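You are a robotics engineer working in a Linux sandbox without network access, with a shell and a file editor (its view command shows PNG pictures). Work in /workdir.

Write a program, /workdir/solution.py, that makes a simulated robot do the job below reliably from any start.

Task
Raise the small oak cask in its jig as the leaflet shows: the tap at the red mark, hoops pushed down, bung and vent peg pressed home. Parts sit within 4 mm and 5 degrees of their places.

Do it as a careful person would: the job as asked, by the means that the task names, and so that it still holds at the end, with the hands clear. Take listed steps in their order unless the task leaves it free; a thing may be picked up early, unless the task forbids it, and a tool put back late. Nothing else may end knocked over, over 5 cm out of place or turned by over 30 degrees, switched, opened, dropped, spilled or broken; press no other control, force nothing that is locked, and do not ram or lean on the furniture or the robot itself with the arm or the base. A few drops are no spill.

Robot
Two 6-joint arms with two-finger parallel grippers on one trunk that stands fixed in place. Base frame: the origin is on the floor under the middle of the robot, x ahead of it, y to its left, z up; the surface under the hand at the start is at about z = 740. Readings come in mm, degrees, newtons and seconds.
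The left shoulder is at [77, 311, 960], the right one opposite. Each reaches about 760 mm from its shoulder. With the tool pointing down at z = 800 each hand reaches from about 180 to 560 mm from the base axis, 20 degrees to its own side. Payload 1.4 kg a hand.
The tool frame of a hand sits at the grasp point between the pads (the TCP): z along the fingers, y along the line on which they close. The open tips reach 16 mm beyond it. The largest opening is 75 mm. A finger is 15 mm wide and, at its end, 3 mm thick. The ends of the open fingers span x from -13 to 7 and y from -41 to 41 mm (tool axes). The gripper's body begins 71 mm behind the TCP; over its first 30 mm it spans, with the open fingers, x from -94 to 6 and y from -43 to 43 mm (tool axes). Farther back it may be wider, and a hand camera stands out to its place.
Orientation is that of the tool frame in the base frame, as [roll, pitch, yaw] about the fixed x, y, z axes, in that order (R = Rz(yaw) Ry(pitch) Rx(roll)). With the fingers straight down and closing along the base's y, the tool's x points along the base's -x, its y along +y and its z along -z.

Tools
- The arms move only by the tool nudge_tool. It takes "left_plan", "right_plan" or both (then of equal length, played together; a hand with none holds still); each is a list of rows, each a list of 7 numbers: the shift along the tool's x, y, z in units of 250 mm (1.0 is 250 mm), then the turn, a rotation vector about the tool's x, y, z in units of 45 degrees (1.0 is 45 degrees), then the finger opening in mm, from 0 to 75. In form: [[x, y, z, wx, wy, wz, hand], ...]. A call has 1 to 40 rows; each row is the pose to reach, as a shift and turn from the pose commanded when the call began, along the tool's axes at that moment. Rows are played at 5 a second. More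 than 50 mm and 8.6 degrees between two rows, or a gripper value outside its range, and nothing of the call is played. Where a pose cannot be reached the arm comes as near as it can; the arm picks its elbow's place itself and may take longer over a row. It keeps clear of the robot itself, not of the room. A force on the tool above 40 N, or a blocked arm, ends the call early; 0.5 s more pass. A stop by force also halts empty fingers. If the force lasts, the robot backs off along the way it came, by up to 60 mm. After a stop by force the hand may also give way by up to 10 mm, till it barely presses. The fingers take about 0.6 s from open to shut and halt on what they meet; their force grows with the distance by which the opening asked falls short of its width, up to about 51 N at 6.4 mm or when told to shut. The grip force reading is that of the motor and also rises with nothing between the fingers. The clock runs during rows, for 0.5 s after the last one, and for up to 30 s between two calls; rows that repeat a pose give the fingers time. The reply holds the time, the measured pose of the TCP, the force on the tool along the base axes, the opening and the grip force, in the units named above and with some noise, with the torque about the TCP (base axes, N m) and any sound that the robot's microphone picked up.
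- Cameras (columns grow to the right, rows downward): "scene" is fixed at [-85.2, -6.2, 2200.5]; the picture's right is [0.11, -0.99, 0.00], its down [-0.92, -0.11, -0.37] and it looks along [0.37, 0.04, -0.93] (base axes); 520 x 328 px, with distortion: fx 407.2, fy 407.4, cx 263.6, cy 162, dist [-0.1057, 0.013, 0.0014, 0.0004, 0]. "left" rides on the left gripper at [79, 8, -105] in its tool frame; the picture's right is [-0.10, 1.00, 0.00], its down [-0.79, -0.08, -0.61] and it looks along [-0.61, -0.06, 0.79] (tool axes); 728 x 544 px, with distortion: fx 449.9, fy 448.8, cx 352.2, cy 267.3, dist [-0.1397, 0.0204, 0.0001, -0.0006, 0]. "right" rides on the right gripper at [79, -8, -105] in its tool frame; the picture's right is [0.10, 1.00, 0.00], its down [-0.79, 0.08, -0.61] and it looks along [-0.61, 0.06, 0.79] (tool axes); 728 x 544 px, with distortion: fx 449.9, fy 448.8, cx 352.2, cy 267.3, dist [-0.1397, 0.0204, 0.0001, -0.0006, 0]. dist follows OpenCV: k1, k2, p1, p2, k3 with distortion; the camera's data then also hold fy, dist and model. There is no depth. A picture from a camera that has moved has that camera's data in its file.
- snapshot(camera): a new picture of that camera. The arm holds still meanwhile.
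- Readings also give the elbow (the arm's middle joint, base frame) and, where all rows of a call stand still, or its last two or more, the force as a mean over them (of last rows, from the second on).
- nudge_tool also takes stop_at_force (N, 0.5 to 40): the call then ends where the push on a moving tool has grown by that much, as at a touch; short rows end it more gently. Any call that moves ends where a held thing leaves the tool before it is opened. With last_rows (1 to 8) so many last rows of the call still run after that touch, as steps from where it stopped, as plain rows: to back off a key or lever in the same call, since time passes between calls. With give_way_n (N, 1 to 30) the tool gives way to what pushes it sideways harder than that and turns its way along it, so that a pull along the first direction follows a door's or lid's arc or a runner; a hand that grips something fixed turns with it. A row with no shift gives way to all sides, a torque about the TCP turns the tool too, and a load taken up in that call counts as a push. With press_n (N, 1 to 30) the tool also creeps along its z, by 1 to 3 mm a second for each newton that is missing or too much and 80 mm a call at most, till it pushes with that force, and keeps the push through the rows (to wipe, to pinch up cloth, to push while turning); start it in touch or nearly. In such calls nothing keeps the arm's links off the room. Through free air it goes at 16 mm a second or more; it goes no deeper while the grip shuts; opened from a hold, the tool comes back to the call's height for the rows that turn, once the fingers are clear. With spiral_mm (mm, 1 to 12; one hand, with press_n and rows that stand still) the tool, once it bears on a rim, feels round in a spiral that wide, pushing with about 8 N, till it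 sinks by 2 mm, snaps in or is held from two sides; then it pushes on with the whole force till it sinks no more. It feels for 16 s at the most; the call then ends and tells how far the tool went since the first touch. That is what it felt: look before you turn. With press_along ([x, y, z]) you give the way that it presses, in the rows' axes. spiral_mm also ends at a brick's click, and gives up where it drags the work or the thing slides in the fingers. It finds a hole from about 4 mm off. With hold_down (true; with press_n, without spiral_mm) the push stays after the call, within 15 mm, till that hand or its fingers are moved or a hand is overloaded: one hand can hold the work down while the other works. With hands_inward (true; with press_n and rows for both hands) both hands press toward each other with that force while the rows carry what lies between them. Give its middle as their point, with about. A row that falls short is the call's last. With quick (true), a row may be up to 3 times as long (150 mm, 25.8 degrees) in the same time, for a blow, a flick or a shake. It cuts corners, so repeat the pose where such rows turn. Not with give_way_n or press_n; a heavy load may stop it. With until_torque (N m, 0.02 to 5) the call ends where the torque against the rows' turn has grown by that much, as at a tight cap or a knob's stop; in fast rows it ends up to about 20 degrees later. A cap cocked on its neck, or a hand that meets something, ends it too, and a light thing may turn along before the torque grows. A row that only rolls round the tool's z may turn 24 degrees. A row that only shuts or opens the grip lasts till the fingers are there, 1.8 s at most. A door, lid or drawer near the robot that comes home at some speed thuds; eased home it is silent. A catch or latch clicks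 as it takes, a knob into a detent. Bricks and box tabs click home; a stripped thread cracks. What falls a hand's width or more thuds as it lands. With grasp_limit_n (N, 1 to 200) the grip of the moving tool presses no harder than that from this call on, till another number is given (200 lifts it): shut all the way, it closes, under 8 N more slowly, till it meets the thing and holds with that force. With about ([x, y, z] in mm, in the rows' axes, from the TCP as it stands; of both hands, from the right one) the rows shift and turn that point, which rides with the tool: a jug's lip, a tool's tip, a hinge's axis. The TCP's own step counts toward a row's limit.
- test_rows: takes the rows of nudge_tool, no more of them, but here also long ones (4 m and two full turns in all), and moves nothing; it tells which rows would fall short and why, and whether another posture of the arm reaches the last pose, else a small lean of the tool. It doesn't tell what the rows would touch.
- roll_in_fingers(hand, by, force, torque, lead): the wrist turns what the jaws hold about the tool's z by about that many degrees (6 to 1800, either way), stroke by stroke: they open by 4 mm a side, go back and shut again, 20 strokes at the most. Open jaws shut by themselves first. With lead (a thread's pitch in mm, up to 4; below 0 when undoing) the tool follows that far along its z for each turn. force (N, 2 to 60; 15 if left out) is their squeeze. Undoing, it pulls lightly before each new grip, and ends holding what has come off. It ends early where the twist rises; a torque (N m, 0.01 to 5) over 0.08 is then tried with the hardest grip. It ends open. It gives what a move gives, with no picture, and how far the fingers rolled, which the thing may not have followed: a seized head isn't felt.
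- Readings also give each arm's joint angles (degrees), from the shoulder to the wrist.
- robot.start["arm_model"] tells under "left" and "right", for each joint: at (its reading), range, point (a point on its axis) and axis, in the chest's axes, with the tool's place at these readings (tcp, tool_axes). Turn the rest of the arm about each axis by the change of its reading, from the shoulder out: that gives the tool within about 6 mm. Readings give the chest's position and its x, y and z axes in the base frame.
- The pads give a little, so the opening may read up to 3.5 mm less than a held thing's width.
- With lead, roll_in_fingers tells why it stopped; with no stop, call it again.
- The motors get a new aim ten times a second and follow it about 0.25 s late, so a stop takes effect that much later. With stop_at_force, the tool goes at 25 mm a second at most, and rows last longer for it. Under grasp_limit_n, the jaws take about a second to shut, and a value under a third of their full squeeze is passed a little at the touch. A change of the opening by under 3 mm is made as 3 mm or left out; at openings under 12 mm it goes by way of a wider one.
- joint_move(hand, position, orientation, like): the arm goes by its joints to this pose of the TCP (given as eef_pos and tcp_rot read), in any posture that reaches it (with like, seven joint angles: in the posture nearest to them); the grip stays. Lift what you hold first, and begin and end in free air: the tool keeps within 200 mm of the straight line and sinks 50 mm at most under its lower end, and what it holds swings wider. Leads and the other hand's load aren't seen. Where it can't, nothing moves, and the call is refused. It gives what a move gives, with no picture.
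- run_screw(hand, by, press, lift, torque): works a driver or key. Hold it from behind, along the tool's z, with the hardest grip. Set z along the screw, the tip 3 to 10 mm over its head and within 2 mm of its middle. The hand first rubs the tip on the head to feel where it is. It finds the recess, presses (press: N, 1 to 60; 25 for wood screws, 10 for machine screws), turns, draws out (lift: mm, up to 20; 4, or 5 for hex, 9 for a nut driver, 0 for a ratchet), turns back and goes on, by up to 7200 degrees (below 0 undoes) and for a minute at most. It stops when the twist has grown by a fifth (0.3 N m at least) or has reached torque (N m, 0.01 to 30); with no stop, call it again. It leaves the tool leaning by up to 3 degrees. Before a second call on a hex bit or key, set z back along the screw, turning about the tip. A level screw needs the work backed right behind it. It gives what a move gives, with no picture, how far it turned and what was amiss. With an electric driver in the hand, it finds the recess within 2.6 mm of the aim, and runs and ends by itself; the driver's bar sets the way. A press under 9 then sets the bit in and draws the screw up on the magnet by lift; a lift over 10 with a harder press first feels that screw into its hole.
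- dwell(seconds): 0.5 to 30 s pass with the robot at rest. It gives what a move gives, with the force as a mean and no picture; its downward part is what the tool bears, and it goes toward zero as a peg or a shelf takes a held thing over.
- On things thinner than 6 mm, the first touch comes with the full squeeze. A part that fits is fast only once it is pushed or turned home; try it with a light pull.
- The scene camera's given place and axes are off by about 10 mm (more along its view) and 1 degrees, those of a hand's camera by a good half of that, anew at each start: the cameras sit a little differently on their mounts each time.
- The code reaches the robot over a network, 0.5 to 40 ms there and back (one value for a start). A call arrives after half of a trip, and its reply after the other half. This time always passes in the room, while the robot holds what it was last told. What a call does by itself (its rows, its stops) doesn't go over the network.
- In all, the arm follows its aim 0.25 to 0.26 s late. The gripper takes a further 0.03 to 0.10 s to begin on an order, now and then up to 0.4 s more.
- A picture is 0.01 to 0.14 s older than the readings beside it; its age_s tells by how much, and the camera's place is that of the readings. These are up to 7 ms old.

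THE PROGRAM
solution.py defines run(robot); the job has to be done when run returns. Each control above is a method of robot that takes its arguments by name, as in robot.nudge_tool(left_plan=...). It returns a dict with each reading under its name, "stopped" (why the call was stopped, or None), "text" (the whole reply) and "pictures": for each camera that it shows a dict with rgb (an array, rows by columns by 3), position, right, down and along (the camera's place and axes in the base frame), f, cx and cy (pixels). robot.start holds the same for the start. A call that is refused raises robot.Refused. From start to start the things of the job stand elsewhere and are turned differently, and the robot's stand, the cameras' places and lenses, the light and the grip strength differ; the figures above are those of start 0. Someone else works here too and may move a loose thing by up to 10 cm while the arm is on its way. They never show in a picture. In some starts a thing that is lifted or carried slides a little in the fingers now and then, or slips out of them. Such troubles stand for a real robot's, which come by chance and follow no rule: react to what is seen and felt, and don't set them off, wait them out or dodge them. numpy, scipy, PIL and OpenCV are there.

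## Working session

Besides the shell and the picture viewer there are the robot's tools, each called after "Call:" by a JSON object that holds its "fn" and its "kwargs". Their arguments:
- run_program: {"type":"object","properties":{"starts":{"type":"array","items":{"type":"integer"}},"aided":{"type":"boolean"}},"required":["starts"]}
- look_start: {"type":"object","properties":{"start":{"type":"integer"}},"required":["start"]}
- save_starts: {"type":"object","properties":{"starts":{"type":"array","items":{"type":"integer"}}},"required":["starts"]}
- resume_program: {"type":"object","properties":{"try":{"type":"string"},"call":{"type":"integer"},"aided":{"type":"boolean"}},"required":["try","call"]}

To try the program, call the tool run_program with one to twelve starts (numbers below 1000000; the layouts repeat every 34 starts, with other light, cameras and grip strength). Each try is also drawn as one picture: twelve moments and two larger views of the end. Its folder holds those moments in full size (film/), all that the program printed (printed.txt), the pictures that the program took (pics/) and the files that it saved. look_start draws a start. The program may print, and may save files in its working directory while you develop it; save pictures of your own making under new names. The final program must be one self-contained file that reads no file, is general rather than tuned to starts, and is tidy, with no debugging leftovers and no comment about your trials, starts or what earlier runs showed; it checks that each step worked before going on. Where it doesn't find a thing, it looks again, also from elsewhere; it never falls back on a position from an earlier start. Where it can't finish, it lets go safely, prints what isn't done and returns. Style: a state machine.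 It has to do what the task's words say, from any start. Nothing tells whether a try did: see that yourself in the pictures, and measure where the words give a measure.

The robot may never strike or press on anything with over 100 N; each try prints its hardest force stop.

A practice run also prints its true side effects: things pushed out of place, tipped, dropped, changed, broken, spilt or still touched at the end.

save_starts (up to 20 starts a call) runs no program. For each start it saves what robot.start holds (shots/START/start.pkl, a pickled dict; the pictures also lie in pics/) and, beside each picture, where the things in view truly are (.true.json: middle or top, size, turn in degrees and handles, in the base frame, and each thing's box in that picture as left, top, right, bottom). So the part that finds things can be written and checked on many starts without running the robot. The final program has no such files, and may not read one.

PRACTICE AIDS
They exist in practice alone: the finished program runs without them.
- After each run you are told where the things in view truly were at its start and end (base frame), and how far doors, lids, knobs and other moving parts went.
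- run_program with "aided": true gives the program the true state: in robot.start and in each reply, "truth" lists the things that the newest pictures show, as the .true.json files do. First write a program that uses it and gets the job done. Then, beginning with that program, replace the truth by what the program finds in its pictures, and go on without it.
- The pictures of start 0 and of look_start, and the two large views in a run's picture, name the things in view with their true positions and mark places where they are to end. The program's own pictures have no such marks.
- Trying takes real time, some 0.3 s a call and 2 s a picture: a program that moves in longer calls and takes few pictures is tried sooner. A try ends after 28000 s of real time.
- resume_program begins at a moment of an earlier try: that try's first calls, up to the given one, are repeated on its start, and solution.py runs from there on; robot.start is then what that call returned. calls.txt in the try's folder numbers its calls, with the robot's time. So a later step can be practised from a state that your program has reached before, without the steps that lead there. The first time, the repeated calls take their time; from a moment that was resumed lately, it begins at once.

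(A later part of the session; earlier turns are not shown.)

```bash
cd /workdir/dev; cat src/50_arm.py src/60_cell.py
```

```text
# ---------------------------------------------------------------- motion

class NoWay(Trouble):
    """No free path was found."""


class LostGrip(Trouble):
    """The held thing has left the fingers."""


@lru_cache(60)
def hand_spheres(width):
    """Rows of x, y, z and radius that cover the gripper and its camera in the tool frame."""
    rows = []
    for z, count in ((15, 3), (10, 4), (4, 5), (-3, 5), (-10, 6), (-19, 6), (-31, 5), (-45, 5), (-58, 6)):
        thick, back = [np.interp(-z, -line[:, 2], line[:, k]) for line, k in ((FINGER_FRONT, 1), (FINGER_BACK, 0))]
        radius = max(thick, 2.6) / 2
        rows += [(x, side * (width / 2 + radius), z, radius)
                 for x in np.linspace(7 - radius, back + radius, count) for side in (1, -1)]
    rows += [(x, y, -75, 16) for x in np.linspace(-83, -5, 5) for y in (-32, -11, 11, 32)]
    rows += [(-76, 0, -95, 26), (-44, 0, -108, 38), (-44, 0, -140, 38), (-85, 0, -166, 42), (82, 0, -109, 27)]
    return np.array(rows + [(x, 0, -113, 15) for x in (0, 18, 36, 54)], float)


def fence(x0, x1, y0, y1, z0, z1):
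    return Body("fence", Shape().box(x0, x1, y0, y1, z0, z1, "unknown", False), np.eye(4))


class Arm:
    """One arm: its state, its paths through the room, and their execution against the joints' friction."""

    LEVER = np.array([8.0, 8.0, 6.0, 4.5, 3.5, 2.0])
    STIFFNESS = np.array([80.0, 80.0, 80.0, 10.0, 10.0, 10.0])

    def __init__(self, cell, hand):
        self.cell, self.hand = cell, hand
        self.kinematics = Kinematics(cell.robot.start, hand)
        self.calibration = Calibration(self.kinematics, hand)
        self.local = np.eye(4)
        self.held, self.grip = None, None
        self.read(cell.robot.start)
        self.command, self.opening = self.q.copy(), 75.0
        self.rise = np.array([0.22, 0.7, 0.4, 0.5, 0.42, 0.28])
        self.fall = -self.rise
        self.in_step = True

    # state

    def read(self, reply):
        R = Rotation.from_euler("xyz", reply[self.hand + "_tcp_rot"], degrees=True).as_matrix()
        self.q = self.kinematics.solve(pose(R, reply[self.hand + "_eef_pos"]))[0]
        self.width = reply[self.hand + "_width"]
        self.force = np.array(reply[self.hand + "_wrist_force"], float)
        self.carry()

    def carry(self):
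        if self.held:
            self.held.pose = self.tool() @ self.grip

    def tool(self, q=None):
        return self.local @ self.calibration.tool(self.q if q is None else q)

    def solve(self, T):
        return self.calibration.solve(inv(self.local) @ T)

    @contextmanager
    def unbiased(self):
        """Sets aside the correction that holds only near the present posture."""
        kept, self.local = self.local, np.eye(4)
        try:
            yield
        finally:
            self.local = kept

    def take(self, body):
        self.held, self.grip = body, None if body is None else inv(self.tool()) @ body.pose

    def bodies(self):
        """The hand and the limbs as things that can hide others from a camera."""
        joints = self.kinematics.forward(self.q)[1]
        limbs, corners = Shape(), 38 * np.array([(1, 1, 0), (1, -1, 0), (-1, 0, 1), (-1, 0, -1)])
        for a, b in zip(joints[1:4], joints[2:5]):
            limbs.block(np.r_[a + corners, b + corners], "unknown", False)
        return [Body("hand", hand_shape(round(self.width, 1)), self.tool()), Body("arm", limbs, np.eye(4))]

    # clearance

    def spheres(self, q, width=None):
        """Centres and radii of spheres that cover the hand and the arm from the elbow on."""
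        rows = hand_spheres(round(max(self.width, self.opening) if width is None else width, 1))
        joints = self.kinematics.forward(q)[1]
        share = np.linspace(0, 1, 7)[:, None]
        fore = joints[..., 2:3, :] + share * (joints[..., 3:4, :] - joints[..., 2:3, :])
        upper = joints[..., 1:2, :] + share[4:6] * (joints[..., 2:3, :] - joints[..., 1:2, :])
        points = np.concatenate([apply(self.tool(q), rows[:, :3]), joints[..., 4:5, :], fore, upper], -2)
        return points, np.r_[rows[:, 3], 42, np.full(9, 46.0)]

    def load(self, q):
        points = self.held.shape.skin()
        return apply(self.tool(q) @ self.grip, points), np.full(len(points), 1.0)

    def gaps(self, q, width=None, skip=(), loaded=True):
        """Least distance of the arm and its load from everything else, for each posture."""
        parts = [self.spheres(q, width)] + ([self.load(q)] if self.held and loaded else [])
        points, radii = np.concatenate([p for p, _ in parts], -2), np.concatenate([r for _, r in parts])
        gap = self.cell.gaps(points, radii, (self.held, *skip))
        other = self.cell.other(self)
        if other in skip:
            return gap
        return np.minimum(gap, apart(self.spheres(q, width), other.spheres(other.q)) - 25)

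    # paths

    def steps(self, a, b, size=12.0):
        count = int((np.abs(b - a) * self.LEVER).sum() / 1.5 / size) + 1
        return a + (b - a) * np.arange(1, count + 1)[:, None] / count

    def route(self, goal, margin=18.0):
        """Corner postures of a free way to the goal, from a lazily checked road map."""
        ends = np.array([self.q, goal])
        end_gaps, end_points = self.gaps(ends), self.tool(ends)[:, :3, 3]

        def free(q):
            away = norm(self.tool(q)[:, None, :3, 3] - end_points)
            need = np.minimum(margin, (end_gaps + 0.2 * away - 2).min(1))
            return (self.gaps(q) >= need) & (self.kinematics.room(q) > min(3, self.kinematics.room(ends).min() - 0.1))

        if free(self.steps(*ends)).all():
            return [goal]
        rng = np.random.default_rng(0)
        for count in (120, 400):
            share = np.clip(rng.uniform(-0.5, 1.5, (count, 1)), 0, 1)
            scale = rng.uniform(0.15, 1.3, (count, 1))
            drawn = ends[0] + share * (ends[1] - ends[0]) + scale * rng.normal([0, -14, -2, -8, 0, 0], [8, 12, 14, 16, 14, 14], (count, 6))
            nodes = np.r_[ends, drawn[free(drawn)]]
            cost = norm((nodes[:, None] - nodes) * self.LEVER) + 40
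            checked = set()
            for _ in range(count):
                before = dijkstra(cost, indices=1, return_predecessors=True)[1]
                if before[0] < 0:
                    break
                chain = [0]
                while chain[-1] != 1:
                    chain.append(before[chain[-1]])
                for i, j in zip(chain, chain[1:]):
                    if (i, j) not in checked and not free(self.steps(nodes[i], nodes[j])).all():
                        cost[i, j] = cost[j, i] = 0
                        break
                    checked.add((i, j))
                else:
                    return list(nodes[chain[1:]])
        raise NoWay(f"no free way for the {self.hand} arm")

    def travel(self, goal, margin=18.0, opening=None):
        """Goes to a posture round all that is known, slower where it passes close."""
        fine, last = [], self.q
        if opening is not None:
            self.opening = opening
        for corner in self.route(goal, margin):
            part = self.steps(last, corner, 4.0)
            stride = np.clip(ndimage.minimum_filter1d(self.gaps(part), 9) / 4.5, 2, 9)
            mark = np.floor(np.cumsum(1 / stride))
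            fine += list(part[:-1][np.diff(mark) > 0]) + [corner]
            last = corner
        self.play(fine)

    def straight(self, T, step=8.0):
        """Postures along the straight way of the tool to T."""
        way = untwist(inv(self.tool()) @ T)
        q, room = self.solve(between(self.tool(), T, int(max(norm(way[:3]), 3 * norm(way[3:])) / step) + 1))
        if room.min() < min(1.5, self.kinematics.room(self.q) - 0.5):
            raise Trouble(f"the {self.hand} arm cannot follow a straight way")
        return q

    def slide(self, T, step=8.0, learn=True):
        self.play(self.straight(T, step), learn=learn)

    # execution

    def send(self, commands, opening=None, **options):
        """Plays commanded postures as rows."""
        if opening is not None:
            self.opening = float(np.clip(opening, 0, 75))
        limits = self.kinematics.limits + [0.3, -0.3]
        queue, last = [], self.command
        for q in np.clip(commands, limits[:, 0], limits[:, 1]):
            way = untwist(inv(self.kinematics.tool(last)) @ self.kinematics.tool(q))
            count = int(max(norm(way[:3]) / 44, norm(way[3:]) / 7.5)) + 1
            queue += list(last + (q - last) * np.arange(1, count + 1)[:, None] / count)
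            last = q
        for first in range(0, len(queue), 40):
            part = np.array(queue[first:first + 40])
            ways = untwist(inv(self.kinematics.tool(self.command)) @ self.kinematics.tool(part)) / np.repeat([250, 45], 3)
            rows = np.c_[ways, np.full(len(part), self.opening)].tolist()
            reply = self.cell.note(self.cell.robot.nudge_tool(**{self.hand + "_plan": rows}, **options))
            self.command = part[-1]
            if reply["stopped"]:
                self.command, self.in_step = self.q.copy(), False
                raise Trouble(f"the {self.hand} arm was stopped: {reply['stopped']}")

    def play(self, postures, learn=True):
        """Moves through postures, leading each joint by as much as its friction holds it back."""
        aim, command, commands = self.q.copy(), self.command.copy(), []
        run = np.zeros(6)
        for q in postures:
            change = np.where(np.abs(q - aim) > 0.04, q - aim, 0)
            run = np.where(change * run < 0, 0, run) + change
            aim = aim + change
            command = np.where(change == 0, command, aim + np.where(change > 0, self.rise, self.fall))
            commands.append(command)
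        self.send(commands + [command])
        if learn and not self.in_step:
            moved = np.abs(run) > 1.5
            self.command = np.where(moved, self.q + np.where(run > 0, self.rise, self.fall), self.command)
            self.in_step = moved.sum() > 3
        elif learn:
            lag = np.clip(self.command - self.q, -2.2, 2.2)
            gain = np.where(np.abs(run) > 0.5, 0.45, np.where((self.q - aim) * run < 0, 0.45, 0.3))
            self.rise += np.where(run > 0, gain * (lag - self.rise), 0)
            self.fall += np.where(run < 0, gain * (lag - self.fall), 0)

    def settle(self, T, within=0.8, point=(0, 0, 0), tries=6):
        """Corrects the last millimetres, until a point given in the tool frame is where T has it."""
        goal = self.solve(T)[0]
        for _ in range(tries):
            error = apply(self.tool(), point) - apply(T, point)
            if norm(error * [1, 1, 0.7]) < within and norm(untwist(inv(T) @ self.tool())[3:]) < 0.7:
                break
            _, joints, axes = self.kinematics.forward(self.q)
            J = np.cross(axes, apply(self.tool(), point) - joints).T * np.pi / 180
            best = None
            for chosen in itertools.product((0, 1), repeat=6):
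                moving = np.array(chosen, bool)
                A = np.r_[J, 1.2 * np.eye(6)][:, moving]
                change = np.zeros(6)
                change[moving] = np.linalg.lstsq(A, np.r_[-error, 1.2 * (goal - self.q)], rcond=None)[0]
                cost = (norm(J @ change + error) ** 2 + 1.44 * norm(self.q + change - goal) ** 2
                        + (0.012 * norm(J.T) ** 2 * moving).sum())
                if moving.any() and (best is None or cost < best[0]):
                    best = cost, change
            self.play([self.q + best[1]])
        return apply(self.tool(), point) - apply(T, point)

    def set_opening(self, opening, **options):
        self.send([self.command] * 2, opening, **options)

    def deflection(self, force, point):
        """How far the joints' commands must lead for a point (tool frame) to push with a force (N)."""
        tool, joints, axes = self.kinematics.forward(self.q)
        return np.degrees(np.cross(axes, apply(tool, point) - joints) @ force / 1000 / self.STIFFNESS)


def apart(first, second):
    """Least distance between sets of spheres (many postures of the first) and one other set."""
    (a, ra), (b, rb) = first, second
    keep_a, keep_b = [(r > 12.5) | (np.arange(len(r)) % 6 == 0) for r in (ra, rb)]
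    d = cdist(a[..., keep_a, :].reshape(-1, 3), b[keep_b]) - rb[keep_b]
    return (d.min(1).reshape(a.shape[:-2] + (-1,)) - ra[keep_a]).min(-1)


class Cell:
    """The two arms, their cameras, and what is known of the things on the table."""

    def __init__(self, robot):
        self.robot = robot
        self.bodies = {}
        self.jig_free = True
        self.unseen = fence(150, 900, -700, 800, 700, 912)
        self.leaflet = Body("leaflet", Shape().box(0, 200, -170, 430, -20, 330, "unknown", False), on_table(738, 0) @ turn(1, 14))
        self.fences = [self.unseen, self.leaflet, fence(-300, 135, -600, 600, 0, 905), fence(-300, 120, -190, 190, 0, 1700),
                       fence(0, 1200, -1200, -575, 0, 930)]
        self.arms = {hand: Arm(self, hand) for hand in HANDS}

    def other(self, arm):
        return self.arms[HANDS[arm.hand == "left"]]

    def add(self, name, shape, at):
        self.bodies[name] = Body(name, shape, at)
        return self.bodies[name]

    def staves(self):
        return [body for body in self.bodies.values() if body.shape in (STAVE, TAP_STAVE)]

    def group(self, stand):
        """A stand and all that sits in it."""
        return [body for body in self.bodies.values() if stand is not None and stand in (body, body.stand)]

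    @contextmanager
    def without(self, *bodies):
        """Leaves bodies out of the known things for a while."""
        kept = self.bodies
        self.bodies = {name: body for name, body in kept.items() if body not in bodies}
        try:
            yield
        finally:
            self.bodies = kept

    def note(self, reply):
        for arm in self.arms.values():
            arm.read(reply)
        return reply

    def gaps(self, points, radii, skip=()):
        """Least distance of each set of spheres from the table and the things on it."""
        flat, sizes = points.reshape(-1, 3), np.broadcast_to(radii, points.shape[:-1]).ravel()
        gap = np.minimum(flat[:, 2] - sizes - TABLE, 80)
        for body in [*self.bodies.values(), *self.fences]:
            if body not in skip:
                box = apply(body.pose, body.shape.corners)
                near = np.flatnonzero(((flat > box.min(0) - 90) & (flat < box.max(0) + 90)).all(1))
                if len(near):
                    gap[near] = np.minimum(gap[near], body.shape.distance(apply(inv(body.pose), flat[near]), sizes[near]))
        return gap.reshape(points.shape[:-1]).min(-1)

    # looking

    def view_of(self, arm, picture):
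        view = View(picture, arm.tool() @ arm.calibration.mount(), arm.hand)
        view.q, view.fingers = arm.q.copy(), hand_shape(round(arm.width, 1))
        view.blockers = self.other(arm).bodies()
        view.cover(self.own_hand(view))
        return view

    def look(self, arm):
        self.note(self.robot.dwell(seconds=0.5))
        return self.view_of(arm, self.robot.snapshot(camera=arm.hand)["pictures"][arm.hand])

    def own_hand(self, view):
        return Body("hand", view.fingers, view.pose @ inv(self.arms[view.hand].calibration.mount()))

    def scene(self, view):
        return [*self.bodies.values(), *view.blockers, self.own_hand(view), self.leaflet]

    def renew(self, views):
        """Gives earlier views the camera poses of the present calibration."""
        for view in views:
            calibration = self.arms[view.hand].calibration
            view.pose = calibration.tool(view.q) @ calibration.mount()

    def viewpoints(self, arm, target, distance, elevation, count=6000, row=140):
        """Free postures from which the arm's camera has the target near the given row of its picture."""
        rng = np.random.default_rng(len(self.bodies))
        azimuth = heading(target - arm.kinematics.base) + rng.uniform(-110, 110, count)
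        cameras = (shift(*target) @ turn(2, azimuth) @ turn(1, 90 + rng.uniform(*elevation, count))
                   @ shift(0, 0, -rng.uniform(*distance, count)) @ turn(2, rng.uniform(-180, 180, count))
                   @ turn(0, -np.degrees(np.arctan((267 - row) / 450))))
        q, room = arm.solve(cameras @ inv(arm.calibration.mount()))
        q = q[room > 7][:300]
        return q[arm.gaps(q, skip=[self.other(arm)]) > 22] if len(q) else q

    def visible(self, arm, q, points, skip):
        """For each posture and point, whether the arm's camera would see the point."""
        mount = arm.calibration.mount()
        cameras = arm.tool(q) @ mount
        seen = apply(inv(cameras), points)
        x, y = seen[..., 0] / seen[..., 2], seen[..., 1] / seen[..., 2]
        shown = (seen[..., 2] > 60) & (np.abs(x) < 0.78) & (y > -0.58) & (y < 0.33)
        shown &= np.isinf(hand_shape(round(arm.opening)).cast(mount[:3, 3], unit(seen).reshape(-1, 3) @ mount[:3, :3].T)[0]).reshape(x.shape)
        tall = [body for body in self.bodies.values() if body not in skip and body.shape.half[2] > 20] + self.other(arm).bodies()
        for k, point in enumerate(points):
            shown[:, k] &= cast(tall, point, unit(cameras[:, :3, 3] - point))[0] > norm(seen[:, k])
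        return shown

    def park(self, arm):
        """Takes the arm out of the other's way, to its own side."""
        side = 1 if arm.hand == "left" else -1
        arm.local = np.eye(4)
        arm.travel(np.array([18.0 * side, -22, 118, 50, 0, 0]), opening=None if arm.held else 75)

    # calibration

    def sight_fingers(self, view):
        calibration = self.arms[view.hand].calibration
        hand, kept = self.own_hand(view), view.pose
        view.pose = hand.pose @ calibration.nominal
        loose = Loose(view, 1.3 * calibration.SIGMA[6:12])
        result = fit([view], [hand], lambda view: [hand, *self.bodies.values()], [loose], [loose])[hand]
        if result.share > 0.6:
            calibration.mounts.append((inv(hand.pose) @ view.pose, weight_of(loose.covariance, [0.2] * 3 + [0.1] * 3)))
        view.pose = kept

    def sight_jig(self, view):
        """Finds the jig in a view without trusting the camera's pose; returns where it appears to stand."""
        calibration = self.arms[view.hand].calibration
        known = self.bodies.get("jig")
        middle, reach = (known.pose[:2, 3], (70, 70)) if known else ((560, 50), (330, 420))
        yaws = heading(known.pose[:, 0]) + np.arange(-9, 10, 3) if known else np.arange(-180, 180, 6)
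        for at, _ in candidates([view], JIG, yaws, middle, reach, 1, step=2.5 if known else 4.0):
            jig = Body("jig", JIG, at)
            sight = apply(inv(at), view.pose[:3, 3])
            line = turn(2, heading(sight)) @ turn(1, np.degrees(np.arccos(unit(sight)[2])))
            loose = Loose(jig, [5, 5, 18, 3, 3, 3], shift(0, 0, 14) @ line)
            others = [body for body in self.bodies.values() if body is not known]
            fit([view], [jig], lambda view: [jig, self.own_hand(view), *view.blockers, *others], [loose], [loose])
            kept, loose = view.pose, Loose(view, [12, 12, 12, 3, 3, 3])
            result = fit([view], [jig], lambda view: [jig, self.own_hand(view), *view.blockers, *others], [loose])[jig]
            seen, view.pose = inv(jig.pose) @ view.pose, kept
            if result.share > 0.7 and result.faint > 0.45 and result.count > 40:
                calibration.sightings.append((view.q, seen, weight_of(loose.covariance, [0.5] * 3 + [0.08] * 3)))
                return at
        return None

    def calibrate(self, arm, distance, count):
        """Looks at the jig from postures that differ as much as they can from those used so far."""
        jig, views = self.bodies["jig"], []
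        options = self.viewpoints(arm, jig.pose[:3, 3] + 20 * UP, distance, (40, 88))
        options = options[arm.gaps(options) > 22]
        options = options[self.visible(arm, options, apply(jig.pose, JIG.skin()[:24]), [jig]).mean(1) > 0.75]
        chosen, spread = [], np.array([0.5, 1, 1, 1.3, 1.3, 0.6])
        used = [q for q, _, _ in arm.calibration.sightings] or [arm.q]
        while len(chosen) < min(count, len(options)):
            chosen.append(options[cdist(options * spread, np.array(used + chosen) * spread).min(1).argmax()])
        while chosen:
            arm.travel(chosen.pop(int(np.argmin(norm((chosen - arm.q) * arm.LEVER)))), 25)
            views.append(self.look(arm))
            if len(arm.calibration.mounts) < 5:
                self.sight_fingers(views[-1])
            self.sight_jig(views[-1])
            jig.pose = arm.calibration.update(jig.pose, np.array([30, 30, 5]) * self.jig_free)
        return views
```

```bash
cd /workdir/dev; cat src/65_find.py src/70_grasp.py src/80_handle.py
```

```text
# ---------------------------------------------------------------- finding things

WHOLE_TABLE = (540.0, 40.0), (330.0, 600.0)


def refine(cell, views, body, sigma, riders=(), pivot=np.eye(4)):
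    """Fits a body, with all that rides on it, to the three views that show it best. Returns how well it fits."""
    group = [body, *riders]
    points = apply(body.pose, body.shape.skin())

    def scene(view):
        return [other for other in cell.scene(view) if other not in group] + group

    def merit(view, shown):
        return -shown / norm(view.pose[:3, 3] - body.pose[:3, 3])

    views = sorted(views, key=lambda view: merit(view, view.shows(points)[1].mean()))[:6]
    if len(views) > 3:
        views = sorted(views, key=lambda view: merit(view, expect(view, body, scene(view)).firm.sum()))[:3]
    loose = Loose(body, sigma, pivot, riders)
    cameras = [Loose(view, [1.5, 1.5, 1.5, 0.3, 0.3, 0.3]) for view in views] if len(views) > 1 else []
    results = fit(views, group, scene, [loose, *cameras], [loose])
    for camera in cameras:
        camera.set(np.zeros(6))
    result = results[body]
    result.riders = [results[rider].share for rider in riders]
    return result


def seen(result, least=0.62):
    return result.share > least and result.count > 10


def vacant(cell, body, skip=()):
    """Whether a body is clear of all that is known."""
    points = apply(body.pose, body.shape.skin())
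    return all(other.shape.distance(apply(inv(other.pose), points), np.zeros(len(points))).min() > -4
               and norm(other.pose[:3, 3] - body.pose[:3, 3]) > 15
               for other in cell.bodies.values() if other is not body and other not in skip)


def find_rack(cell, views, name, region=WHOLE_TABLE):
    """Adds a rack that is not known yet, and the staves that stand in it."""
    for at, _ in candidates(views, RACK, np.arange(-180, 0, 4), *region, 12, step=4.0):
        if not vacant(cell, Body(name, RACK, at)):
            continue
        trials = []
        for flip in (0, 180):
            rack = Body(name, RACK, at @ shift(*RACK.middle[:2], 0) @ turn(2, flip) @ shift(*-RACK.middle[:2], 0))
            staves = [Body(f"{name} stave {k}", STAVE, rack.pose @ socket, rack) for k, socket in enumerate(SOCKETS)]
            result = refine(cell, views, rack, [6, 6, 0.5, 0.3, 0.3, 2.5], staves)
            trials.append((result.share + np.mean(result.riders), result, rack, staves))
        _, result, rack, staves = max(trials, key=lambda trial: trial[0])
        if seen(result) and np.median(result.riders) > 0.4:
            cell.bodies.update({body.name: body for body in (rack, *staves)})
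            return True
    return False


def find_tap(cell, views):
    """Marks the stave that shows brass on its round face."""
    def brass(stave):
        spots = apply(stave.pose, np.stack(grid([74, 82], [-3, 3], [40, 46]), -1))
        facing = [view for view in views if apply(inv(stave.pose), view.pose[:3, 3])[0] > 90]
        shown = [(view, *view.shows(spots)) for view in facing]
        return np.mean([view.chance([KIND["brass"]], pixels[None]).mean() for view, pixels, ok in shown if ok.all()] or [0])

    stave = max(cell.staves(), key=brass, default=None)
    if stave is None or brass(stave) < 0.25:
        return False
    stave.shape = TAP_STAVE
    return True


def find_flat(cell, views, name, shape, region=WHOLE_TABLE):
    """Adds a hoop or a lid that lies on the table, or moves it to where it lies now."""
    with cell.without(cell.bodies.get(name)):
        for at, _ in candidates(views, shape, [0], *region, 6):
            trial = Body(name, shape, at)
            if vacant(cell, trial) and identify(cell, views, trial):
                break
        else:
            return False
    cell.bodies.setdefault(name, trial).pose = trial.pose
    return True


def identify(cell, views, body):
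    """Fits a flat part near its supposed pose. The two lids differ only in their inner edges."""
    result = refine(cell, views, body, [6, 6, 0.5, 0.3, 0.3, 12 * (body.shape is BOTTOM)])
    if body.shape is BOTTOM and seen(result):
        turned = [Body(body.name, BOTTOM, body.pose @ turn(2, 36 * k)) for k in range(5)]
        fits = [(refine(cell, views, each, [0.7, 0.7, 0.3, 0.2, 0.2, 1]), each.pose) for each in turned]
        result, body.pose = max(fits, key=lambda pair: pair[0].faint)
    return seen(result) and (result.faint > 0.62 or body.shape not in (BOTTOM, HEAD))


def find_tray(cell, views, region=WHOLE_TABLE):
    """Adds the tray with the bung and the vent peg in it."""
    for spot, _ in candidates(views, BUNG, [0], *region, 3, z=TRAY_SEATS["bung"][2, 3]):
        for at, _ in candidates(views, TRAY, np.arange(-180, 0, 10), spot[:2, 3], (45, 45), 2):
            yaw = heading(at[:, 0]) + 180 * (apply(inv(at), spot[:3, 3])[0] > 0)
            tray = Body("tray", TRAY, spot @ turn(2, yaw) @ inv(TRAY_SEATS["bung"]))
            riders = [Body(name, shape, tray.pose @ TRAY_SEATS[name], tray) for name, shape in (("bung", BUNG), ("peg", PEG))]
            result = refine(cell, views, tray, [4, 4, 0.5, 0.3, 0.3, 10], riders)
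            if seen(result) and result.riders[0] > 0.5:
                cell.bodies.update({body.name: body for body in (tray, *riders)})
                return True
    return False


def find_leaflet(cell, views):
    """Puts the leaflet's fence at the near edge of the wide white patch beyond the jig."""
    x, y = np.arange(cell.bodies["jig"].pose[0, 3] + 110, 1000, 4), np.arange(-450, 650, 10)
    white = ndimage.binary_opening(mosaic(views, x, y, 0, [KIND["unknown"]])[0][0] > 0.4, np.ones((3, 8)))
    wide = np.flatnonzero(white.sum(1) > 18)
    if len(wide):
        span = y[white[wide[0]:wide[0] + 5].any(0)]
        cell.leaflet.shape = Shape().box(0, 200, span[0] - 15, span[-1] + 15, -20, 330, "unknown", False)
        cell.leaflet.pose = on_table(x[wide[0]] - 6, 0) @ turn(1, 12)


# ---------------------------------------------------------------- choosing grasps

class Pinch:
    """The ways to pinch a part: at spots on its top whose y is the closing line, leaning about that line.

    With a skew the fingers come down turned by so many degrees, and their squeeze turns the part square to them.
    """

    def __init__(self, spots, width, depth, clearance, lift, skews=(0,), cost=0.0):
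        self.width, self.depth, self.lift = width, depth, lift
        skew, flip, lean = grid(skews, [0, 180], np.arange(-20, 71, 5))
        ahead = 3.5 * np.clip(lean / 30, -1, 1)
        tools = (shift(0, 0, (5.1 - np.abs(ahead)) * np.abs(np.sin(np.radians(lean))) - depth)
                 @ turn(2, flip) @ DOWN @ turn(1, -lean) @ shift(-1.2 - ahead, 0, -15.8))
        spots = spots.reshape(-1, 1, 4, 4)
        self.poses, self.holds = [(spots @ each).reshape(-1, 4, 4) for each in (turn(2, skew) @ tools, tools)]
        self.costs = np.resize((lean / 35) ** 2 + (skew / 35) ** 2, len(self.poses)) + cost
        self.opening = width + 2 * clearance


AROUND = turn(2, np.arange(0, 360, 10))
PINCHES = {
    IRON: Pinch(AROUND @ shift(0, 63.7, 20), 2, 10, 11, 30),
    COPPER: Pinch(AROUND @ shift(0, 68.5, 16), 2, 9, 11, 30),
    BOTTOM: Pinch(shift([-20, 0, 20], 0, 22), 16, 10.5, 20, 30, np.arange(-40, 41, 10)),
    HEAD: Pinch(AROUND[:18] @ shift(0, 0, 21), 37.5, 10, 10, 30),
    BUNG: Pinch(AROUND[:18] @ shift(0, 0, 28), 29, 10, 9, 30),
    PEG: Pinch(AROUND[:18] @ shift(0, 0, 36.5), 12, 13, 9, 30),
}
BY_FACES = Pinch(shift(57.6, 0, 150) @ turn(2, 90), 9.6, 18, 10, 34)
BY_SIDES = Pinch(shift(59.3, 0, 150), 38, 16, 8, 34, cost=1.0)
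RELEASE = 8.0


def raised(T, lift):
    """A pose moved up by a height, or along a vector."""
    return shift(*(lift if np.ndim(lift) else lift * UP)) @ T


def strain(arm, tools, lift):
    """Postures for tool poses and for the same poses lifted, and a cost that grows toward the joints' limits."""
    q, room = arm.calibration.solve(np.stack([tools, raised(tools, lift)]))
    room = room.min(0)
    return q, np.where(room > 3.5, 7 / np.maximum(room, 1), np.inf)


def rate(arm, tools, width, lift, skip=(), least=1.5):
    """What each tool pose costs an arm that comes from above; endless where it cannot be taken."""
    q, cost = strain(arm, tools, lift)
    able = np.isfinite(cost)
    if able.any():
        with arm.unbiased():
            gap = arm.gaps(q[:, able], width, (*skip, arm.cell.other(arm)), loaded=False).min(0)
        cost[able] += np.where(gap > least, 2 / np.maximum(gap, 0.5), np.inf)
    return cost


def cheapest(arm, body, pinch, holds, costs, targets):
    """The least total cost over holds and targets, with the index of each."""
    tools = targets[:, None] @ holds
    bound = strain(arm, tools, pinch.lift)[1] + costs
    order = np.argsort(bound, axis=None)[:np.isfinite(bound).sum()]
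    for first in range(0, len(order), 200):
        target, hold = np.unravel_index(order[first:first + 200], bound.shape)
        total = costs[hold] + rate(arm, tools[target, hold], pinch.width + RELEASE, pinch.lift, [body], 0.3)
        if np.isfinite(total).any():
            return total.min(), hold[total.argmin()], target[total.argmin()]
    return np.inf, None, None


def plan_move(cell, body, pinch, targets, hands=HANDS):
    """The cheapest arm, grasp and target for moving a body; None if there is none."""
    moves = []
    for arm in (cell.arms[hand] for hand in hands):
        costs = rate(arm, body.pose @ pinch.poses, pinch.opening, pinch.lift) + pinch.costs
        able = np.flatnonzero(np.isfinite(costs))
        cost, hold, target = cheapest(arm, body, pinch, pinch.holds[able], costs[able], targets)
        if np.isfinite(cost):
            moves.append(SimpleNamespace(arm=arm, body=body, pinch=pinch, grasp=pinch.poses[able[hold]],
                                         hold=pinch.holds[able[hold]], target=targets[target], cost=cost))
    return min(moves, key=lambda move: move.cost, default=None)


# ---------------------------------------------------------------- handling

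class Moved(Trouble):
    """A thing is not where it was last seen."""


def observe(cell, arms, anchors, things, doubt=3.0):
    """Looks with some arms. Corrects their poses against the anchors, and fits things (body, sigma, pivot)."""
    views = [cell.look(arm) for arm in arms]
    bodies = [body for body, _, _ in things]
    target = apply(things[0][0].pose, things[0][2][:3, 3]) if things else anchors[0].pose[:3, 3]

    def camera(view, riders=()):
        return Loose(view, [doubt] * 3 + [doubt / 6] * 3, inv(view.pose) @ shift(*target), riders)

    for arm, view in zip(arms, views) if anchors else ():
        loose = camera(view, [arm.held] if arm.held else [])
        fit([view], anchors, cell.scene, [loose], [loose])
    loose = [Loose(*thing) for thing in things]
    cameras = [camera(view) for view in views if anchors]
    results = fit(views, list(dict.fromkeys(anchors + bodies)), cell.scene, loose + cameras, loose)
    for arm, view in zip(arms, views):
        arm.local = view.pose @ inv(arm.calibration.tool(view.q) @ arm.calibration.mount())
    for arm in cell.arms.values():
        if arm.held in bodies:
            arm.take(arm.held)
        arm.carry()
    return SimpleNamespace(views=views, fits=results, doubt=[np.sqrt(np.diag(each.covariance)) for each in loose])


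def go(cell, arm, posture, opening=None):
    """Travels to a posture; the other arm is parked first if it is in the way."""
    other = cell.other(arm)
    arm.local = np.eye(4)
    if apart(arm.spheres(posture[None]), other.spheres(other.q))[0] < 45:
        cell.park(other)
    try:
        arm.travel(posture, opening=opening)
    except NoWay:
        cell.park(other)
        arm.travel(posture, opening=opening)


def watch(cell, arm, points, skip, planned, elevation=(15, 60)):
    """Brings an arm's camera to where it sees the points, clear of the postures planned for the other arm."""
    other, middle = cell.other(arm), points.mean(0)
    arm.local = np.eye(4)
    options = np.r_[[arm.q], cell.viewpoints(arm, middle, (180, 300), elevation, 12000, 170)]
    for posture in planned:
        options = options[apart(arm.spheres(options), other.spheres(posture)) > 45]
    options = options[arm.gaps(options) > 18] if len(options) else options
    if not len(options):
        raise Trouble(f"the {arm.hand} arm finds no place to watch from")
    away = norm((arm.tool(options) @ arm.calibration.mount())[:, :3, 3] - middle)
    merit = 8 * cell.visible(arm, options, points, skip).mean(1) - away / 100 - norm((options - arm.q) * arm.LEVER) / 700
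    merit += 0.4 * (options == arm.q).all(1)
    for posture in options[np.argsort(-merit)[:4]]:
        try:
            return None if (posture == arm.q).all() else arm.travel(posture, opening=75)
        except NoWay:
            continue
    raise Trouble(f"the {arm.hand} arm cannot get to a place to watch from")


def pick(cell, move):
    """Takes a part and lifts it clear."""
    arm, body, pinch = move.arm, move.body, move.pinch
    spot, anchors = shift(*apply(move.grasp, [0, 0, 10])), cell.group(body.stand)
    go(cell, arm, arm.calibration.solve(raised(body.pose @ move.grasp, pinch.lift))[0], pinch.opening)
    for height, doubt in ((pinch.depth + 4, 4.0), (0, 1.5)):
        sigma = [1, 1, 0.3, 0.4, 0.4, 1] if anchors else [doubt] * 3 + [doubt / 6, doubt / 6, doubt / 2]
        if not seen(observe(cell, [arm], anchors, [(body, sigma, spot)], doubt).fits[body], 0.5):
            raise Moved(f"the {body.name} is not where it was")
        goal = raised(body.pose @ move.grasp, height)
        arm.slide(goal, 5)
        arm.settle(goal, 1.2, (0, 0, 12), 3)
    arm.set_opening(0)
    body.pose, body.stand = arm.tool() @ inv(move.hold), None
    arm.take(body)
    arm.slide(raised(arm.tool(), pinch.lift), 5)


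def bring(cell, arm, pinch, targets):
    """Carries the held part to above the best of its targets, and returns that one."""
    index = cheapest(arm, arm.held, pinch, inv(arm.grip)[None], np.zeros(1), targets)[2]
    if index is None:
        raise Trouble(f"the {arm.held.name} cannot be set down as it is held")
    go(cell, arm, arm.calibration.solve(raised(targets[index], pinch.lift) @ inv(arm.grip))[0])
    return targets[index]


def steer(arm, target, point=(0, 0, 0), within=0.8):
    """Moves the held part to a pose, with most care for one of its points."""
    goal = target @ inv(arm.grip)
    arm.slide(goal, 5)
    arm.settle(goal, within, apply(arm.grip, point), 4)
```

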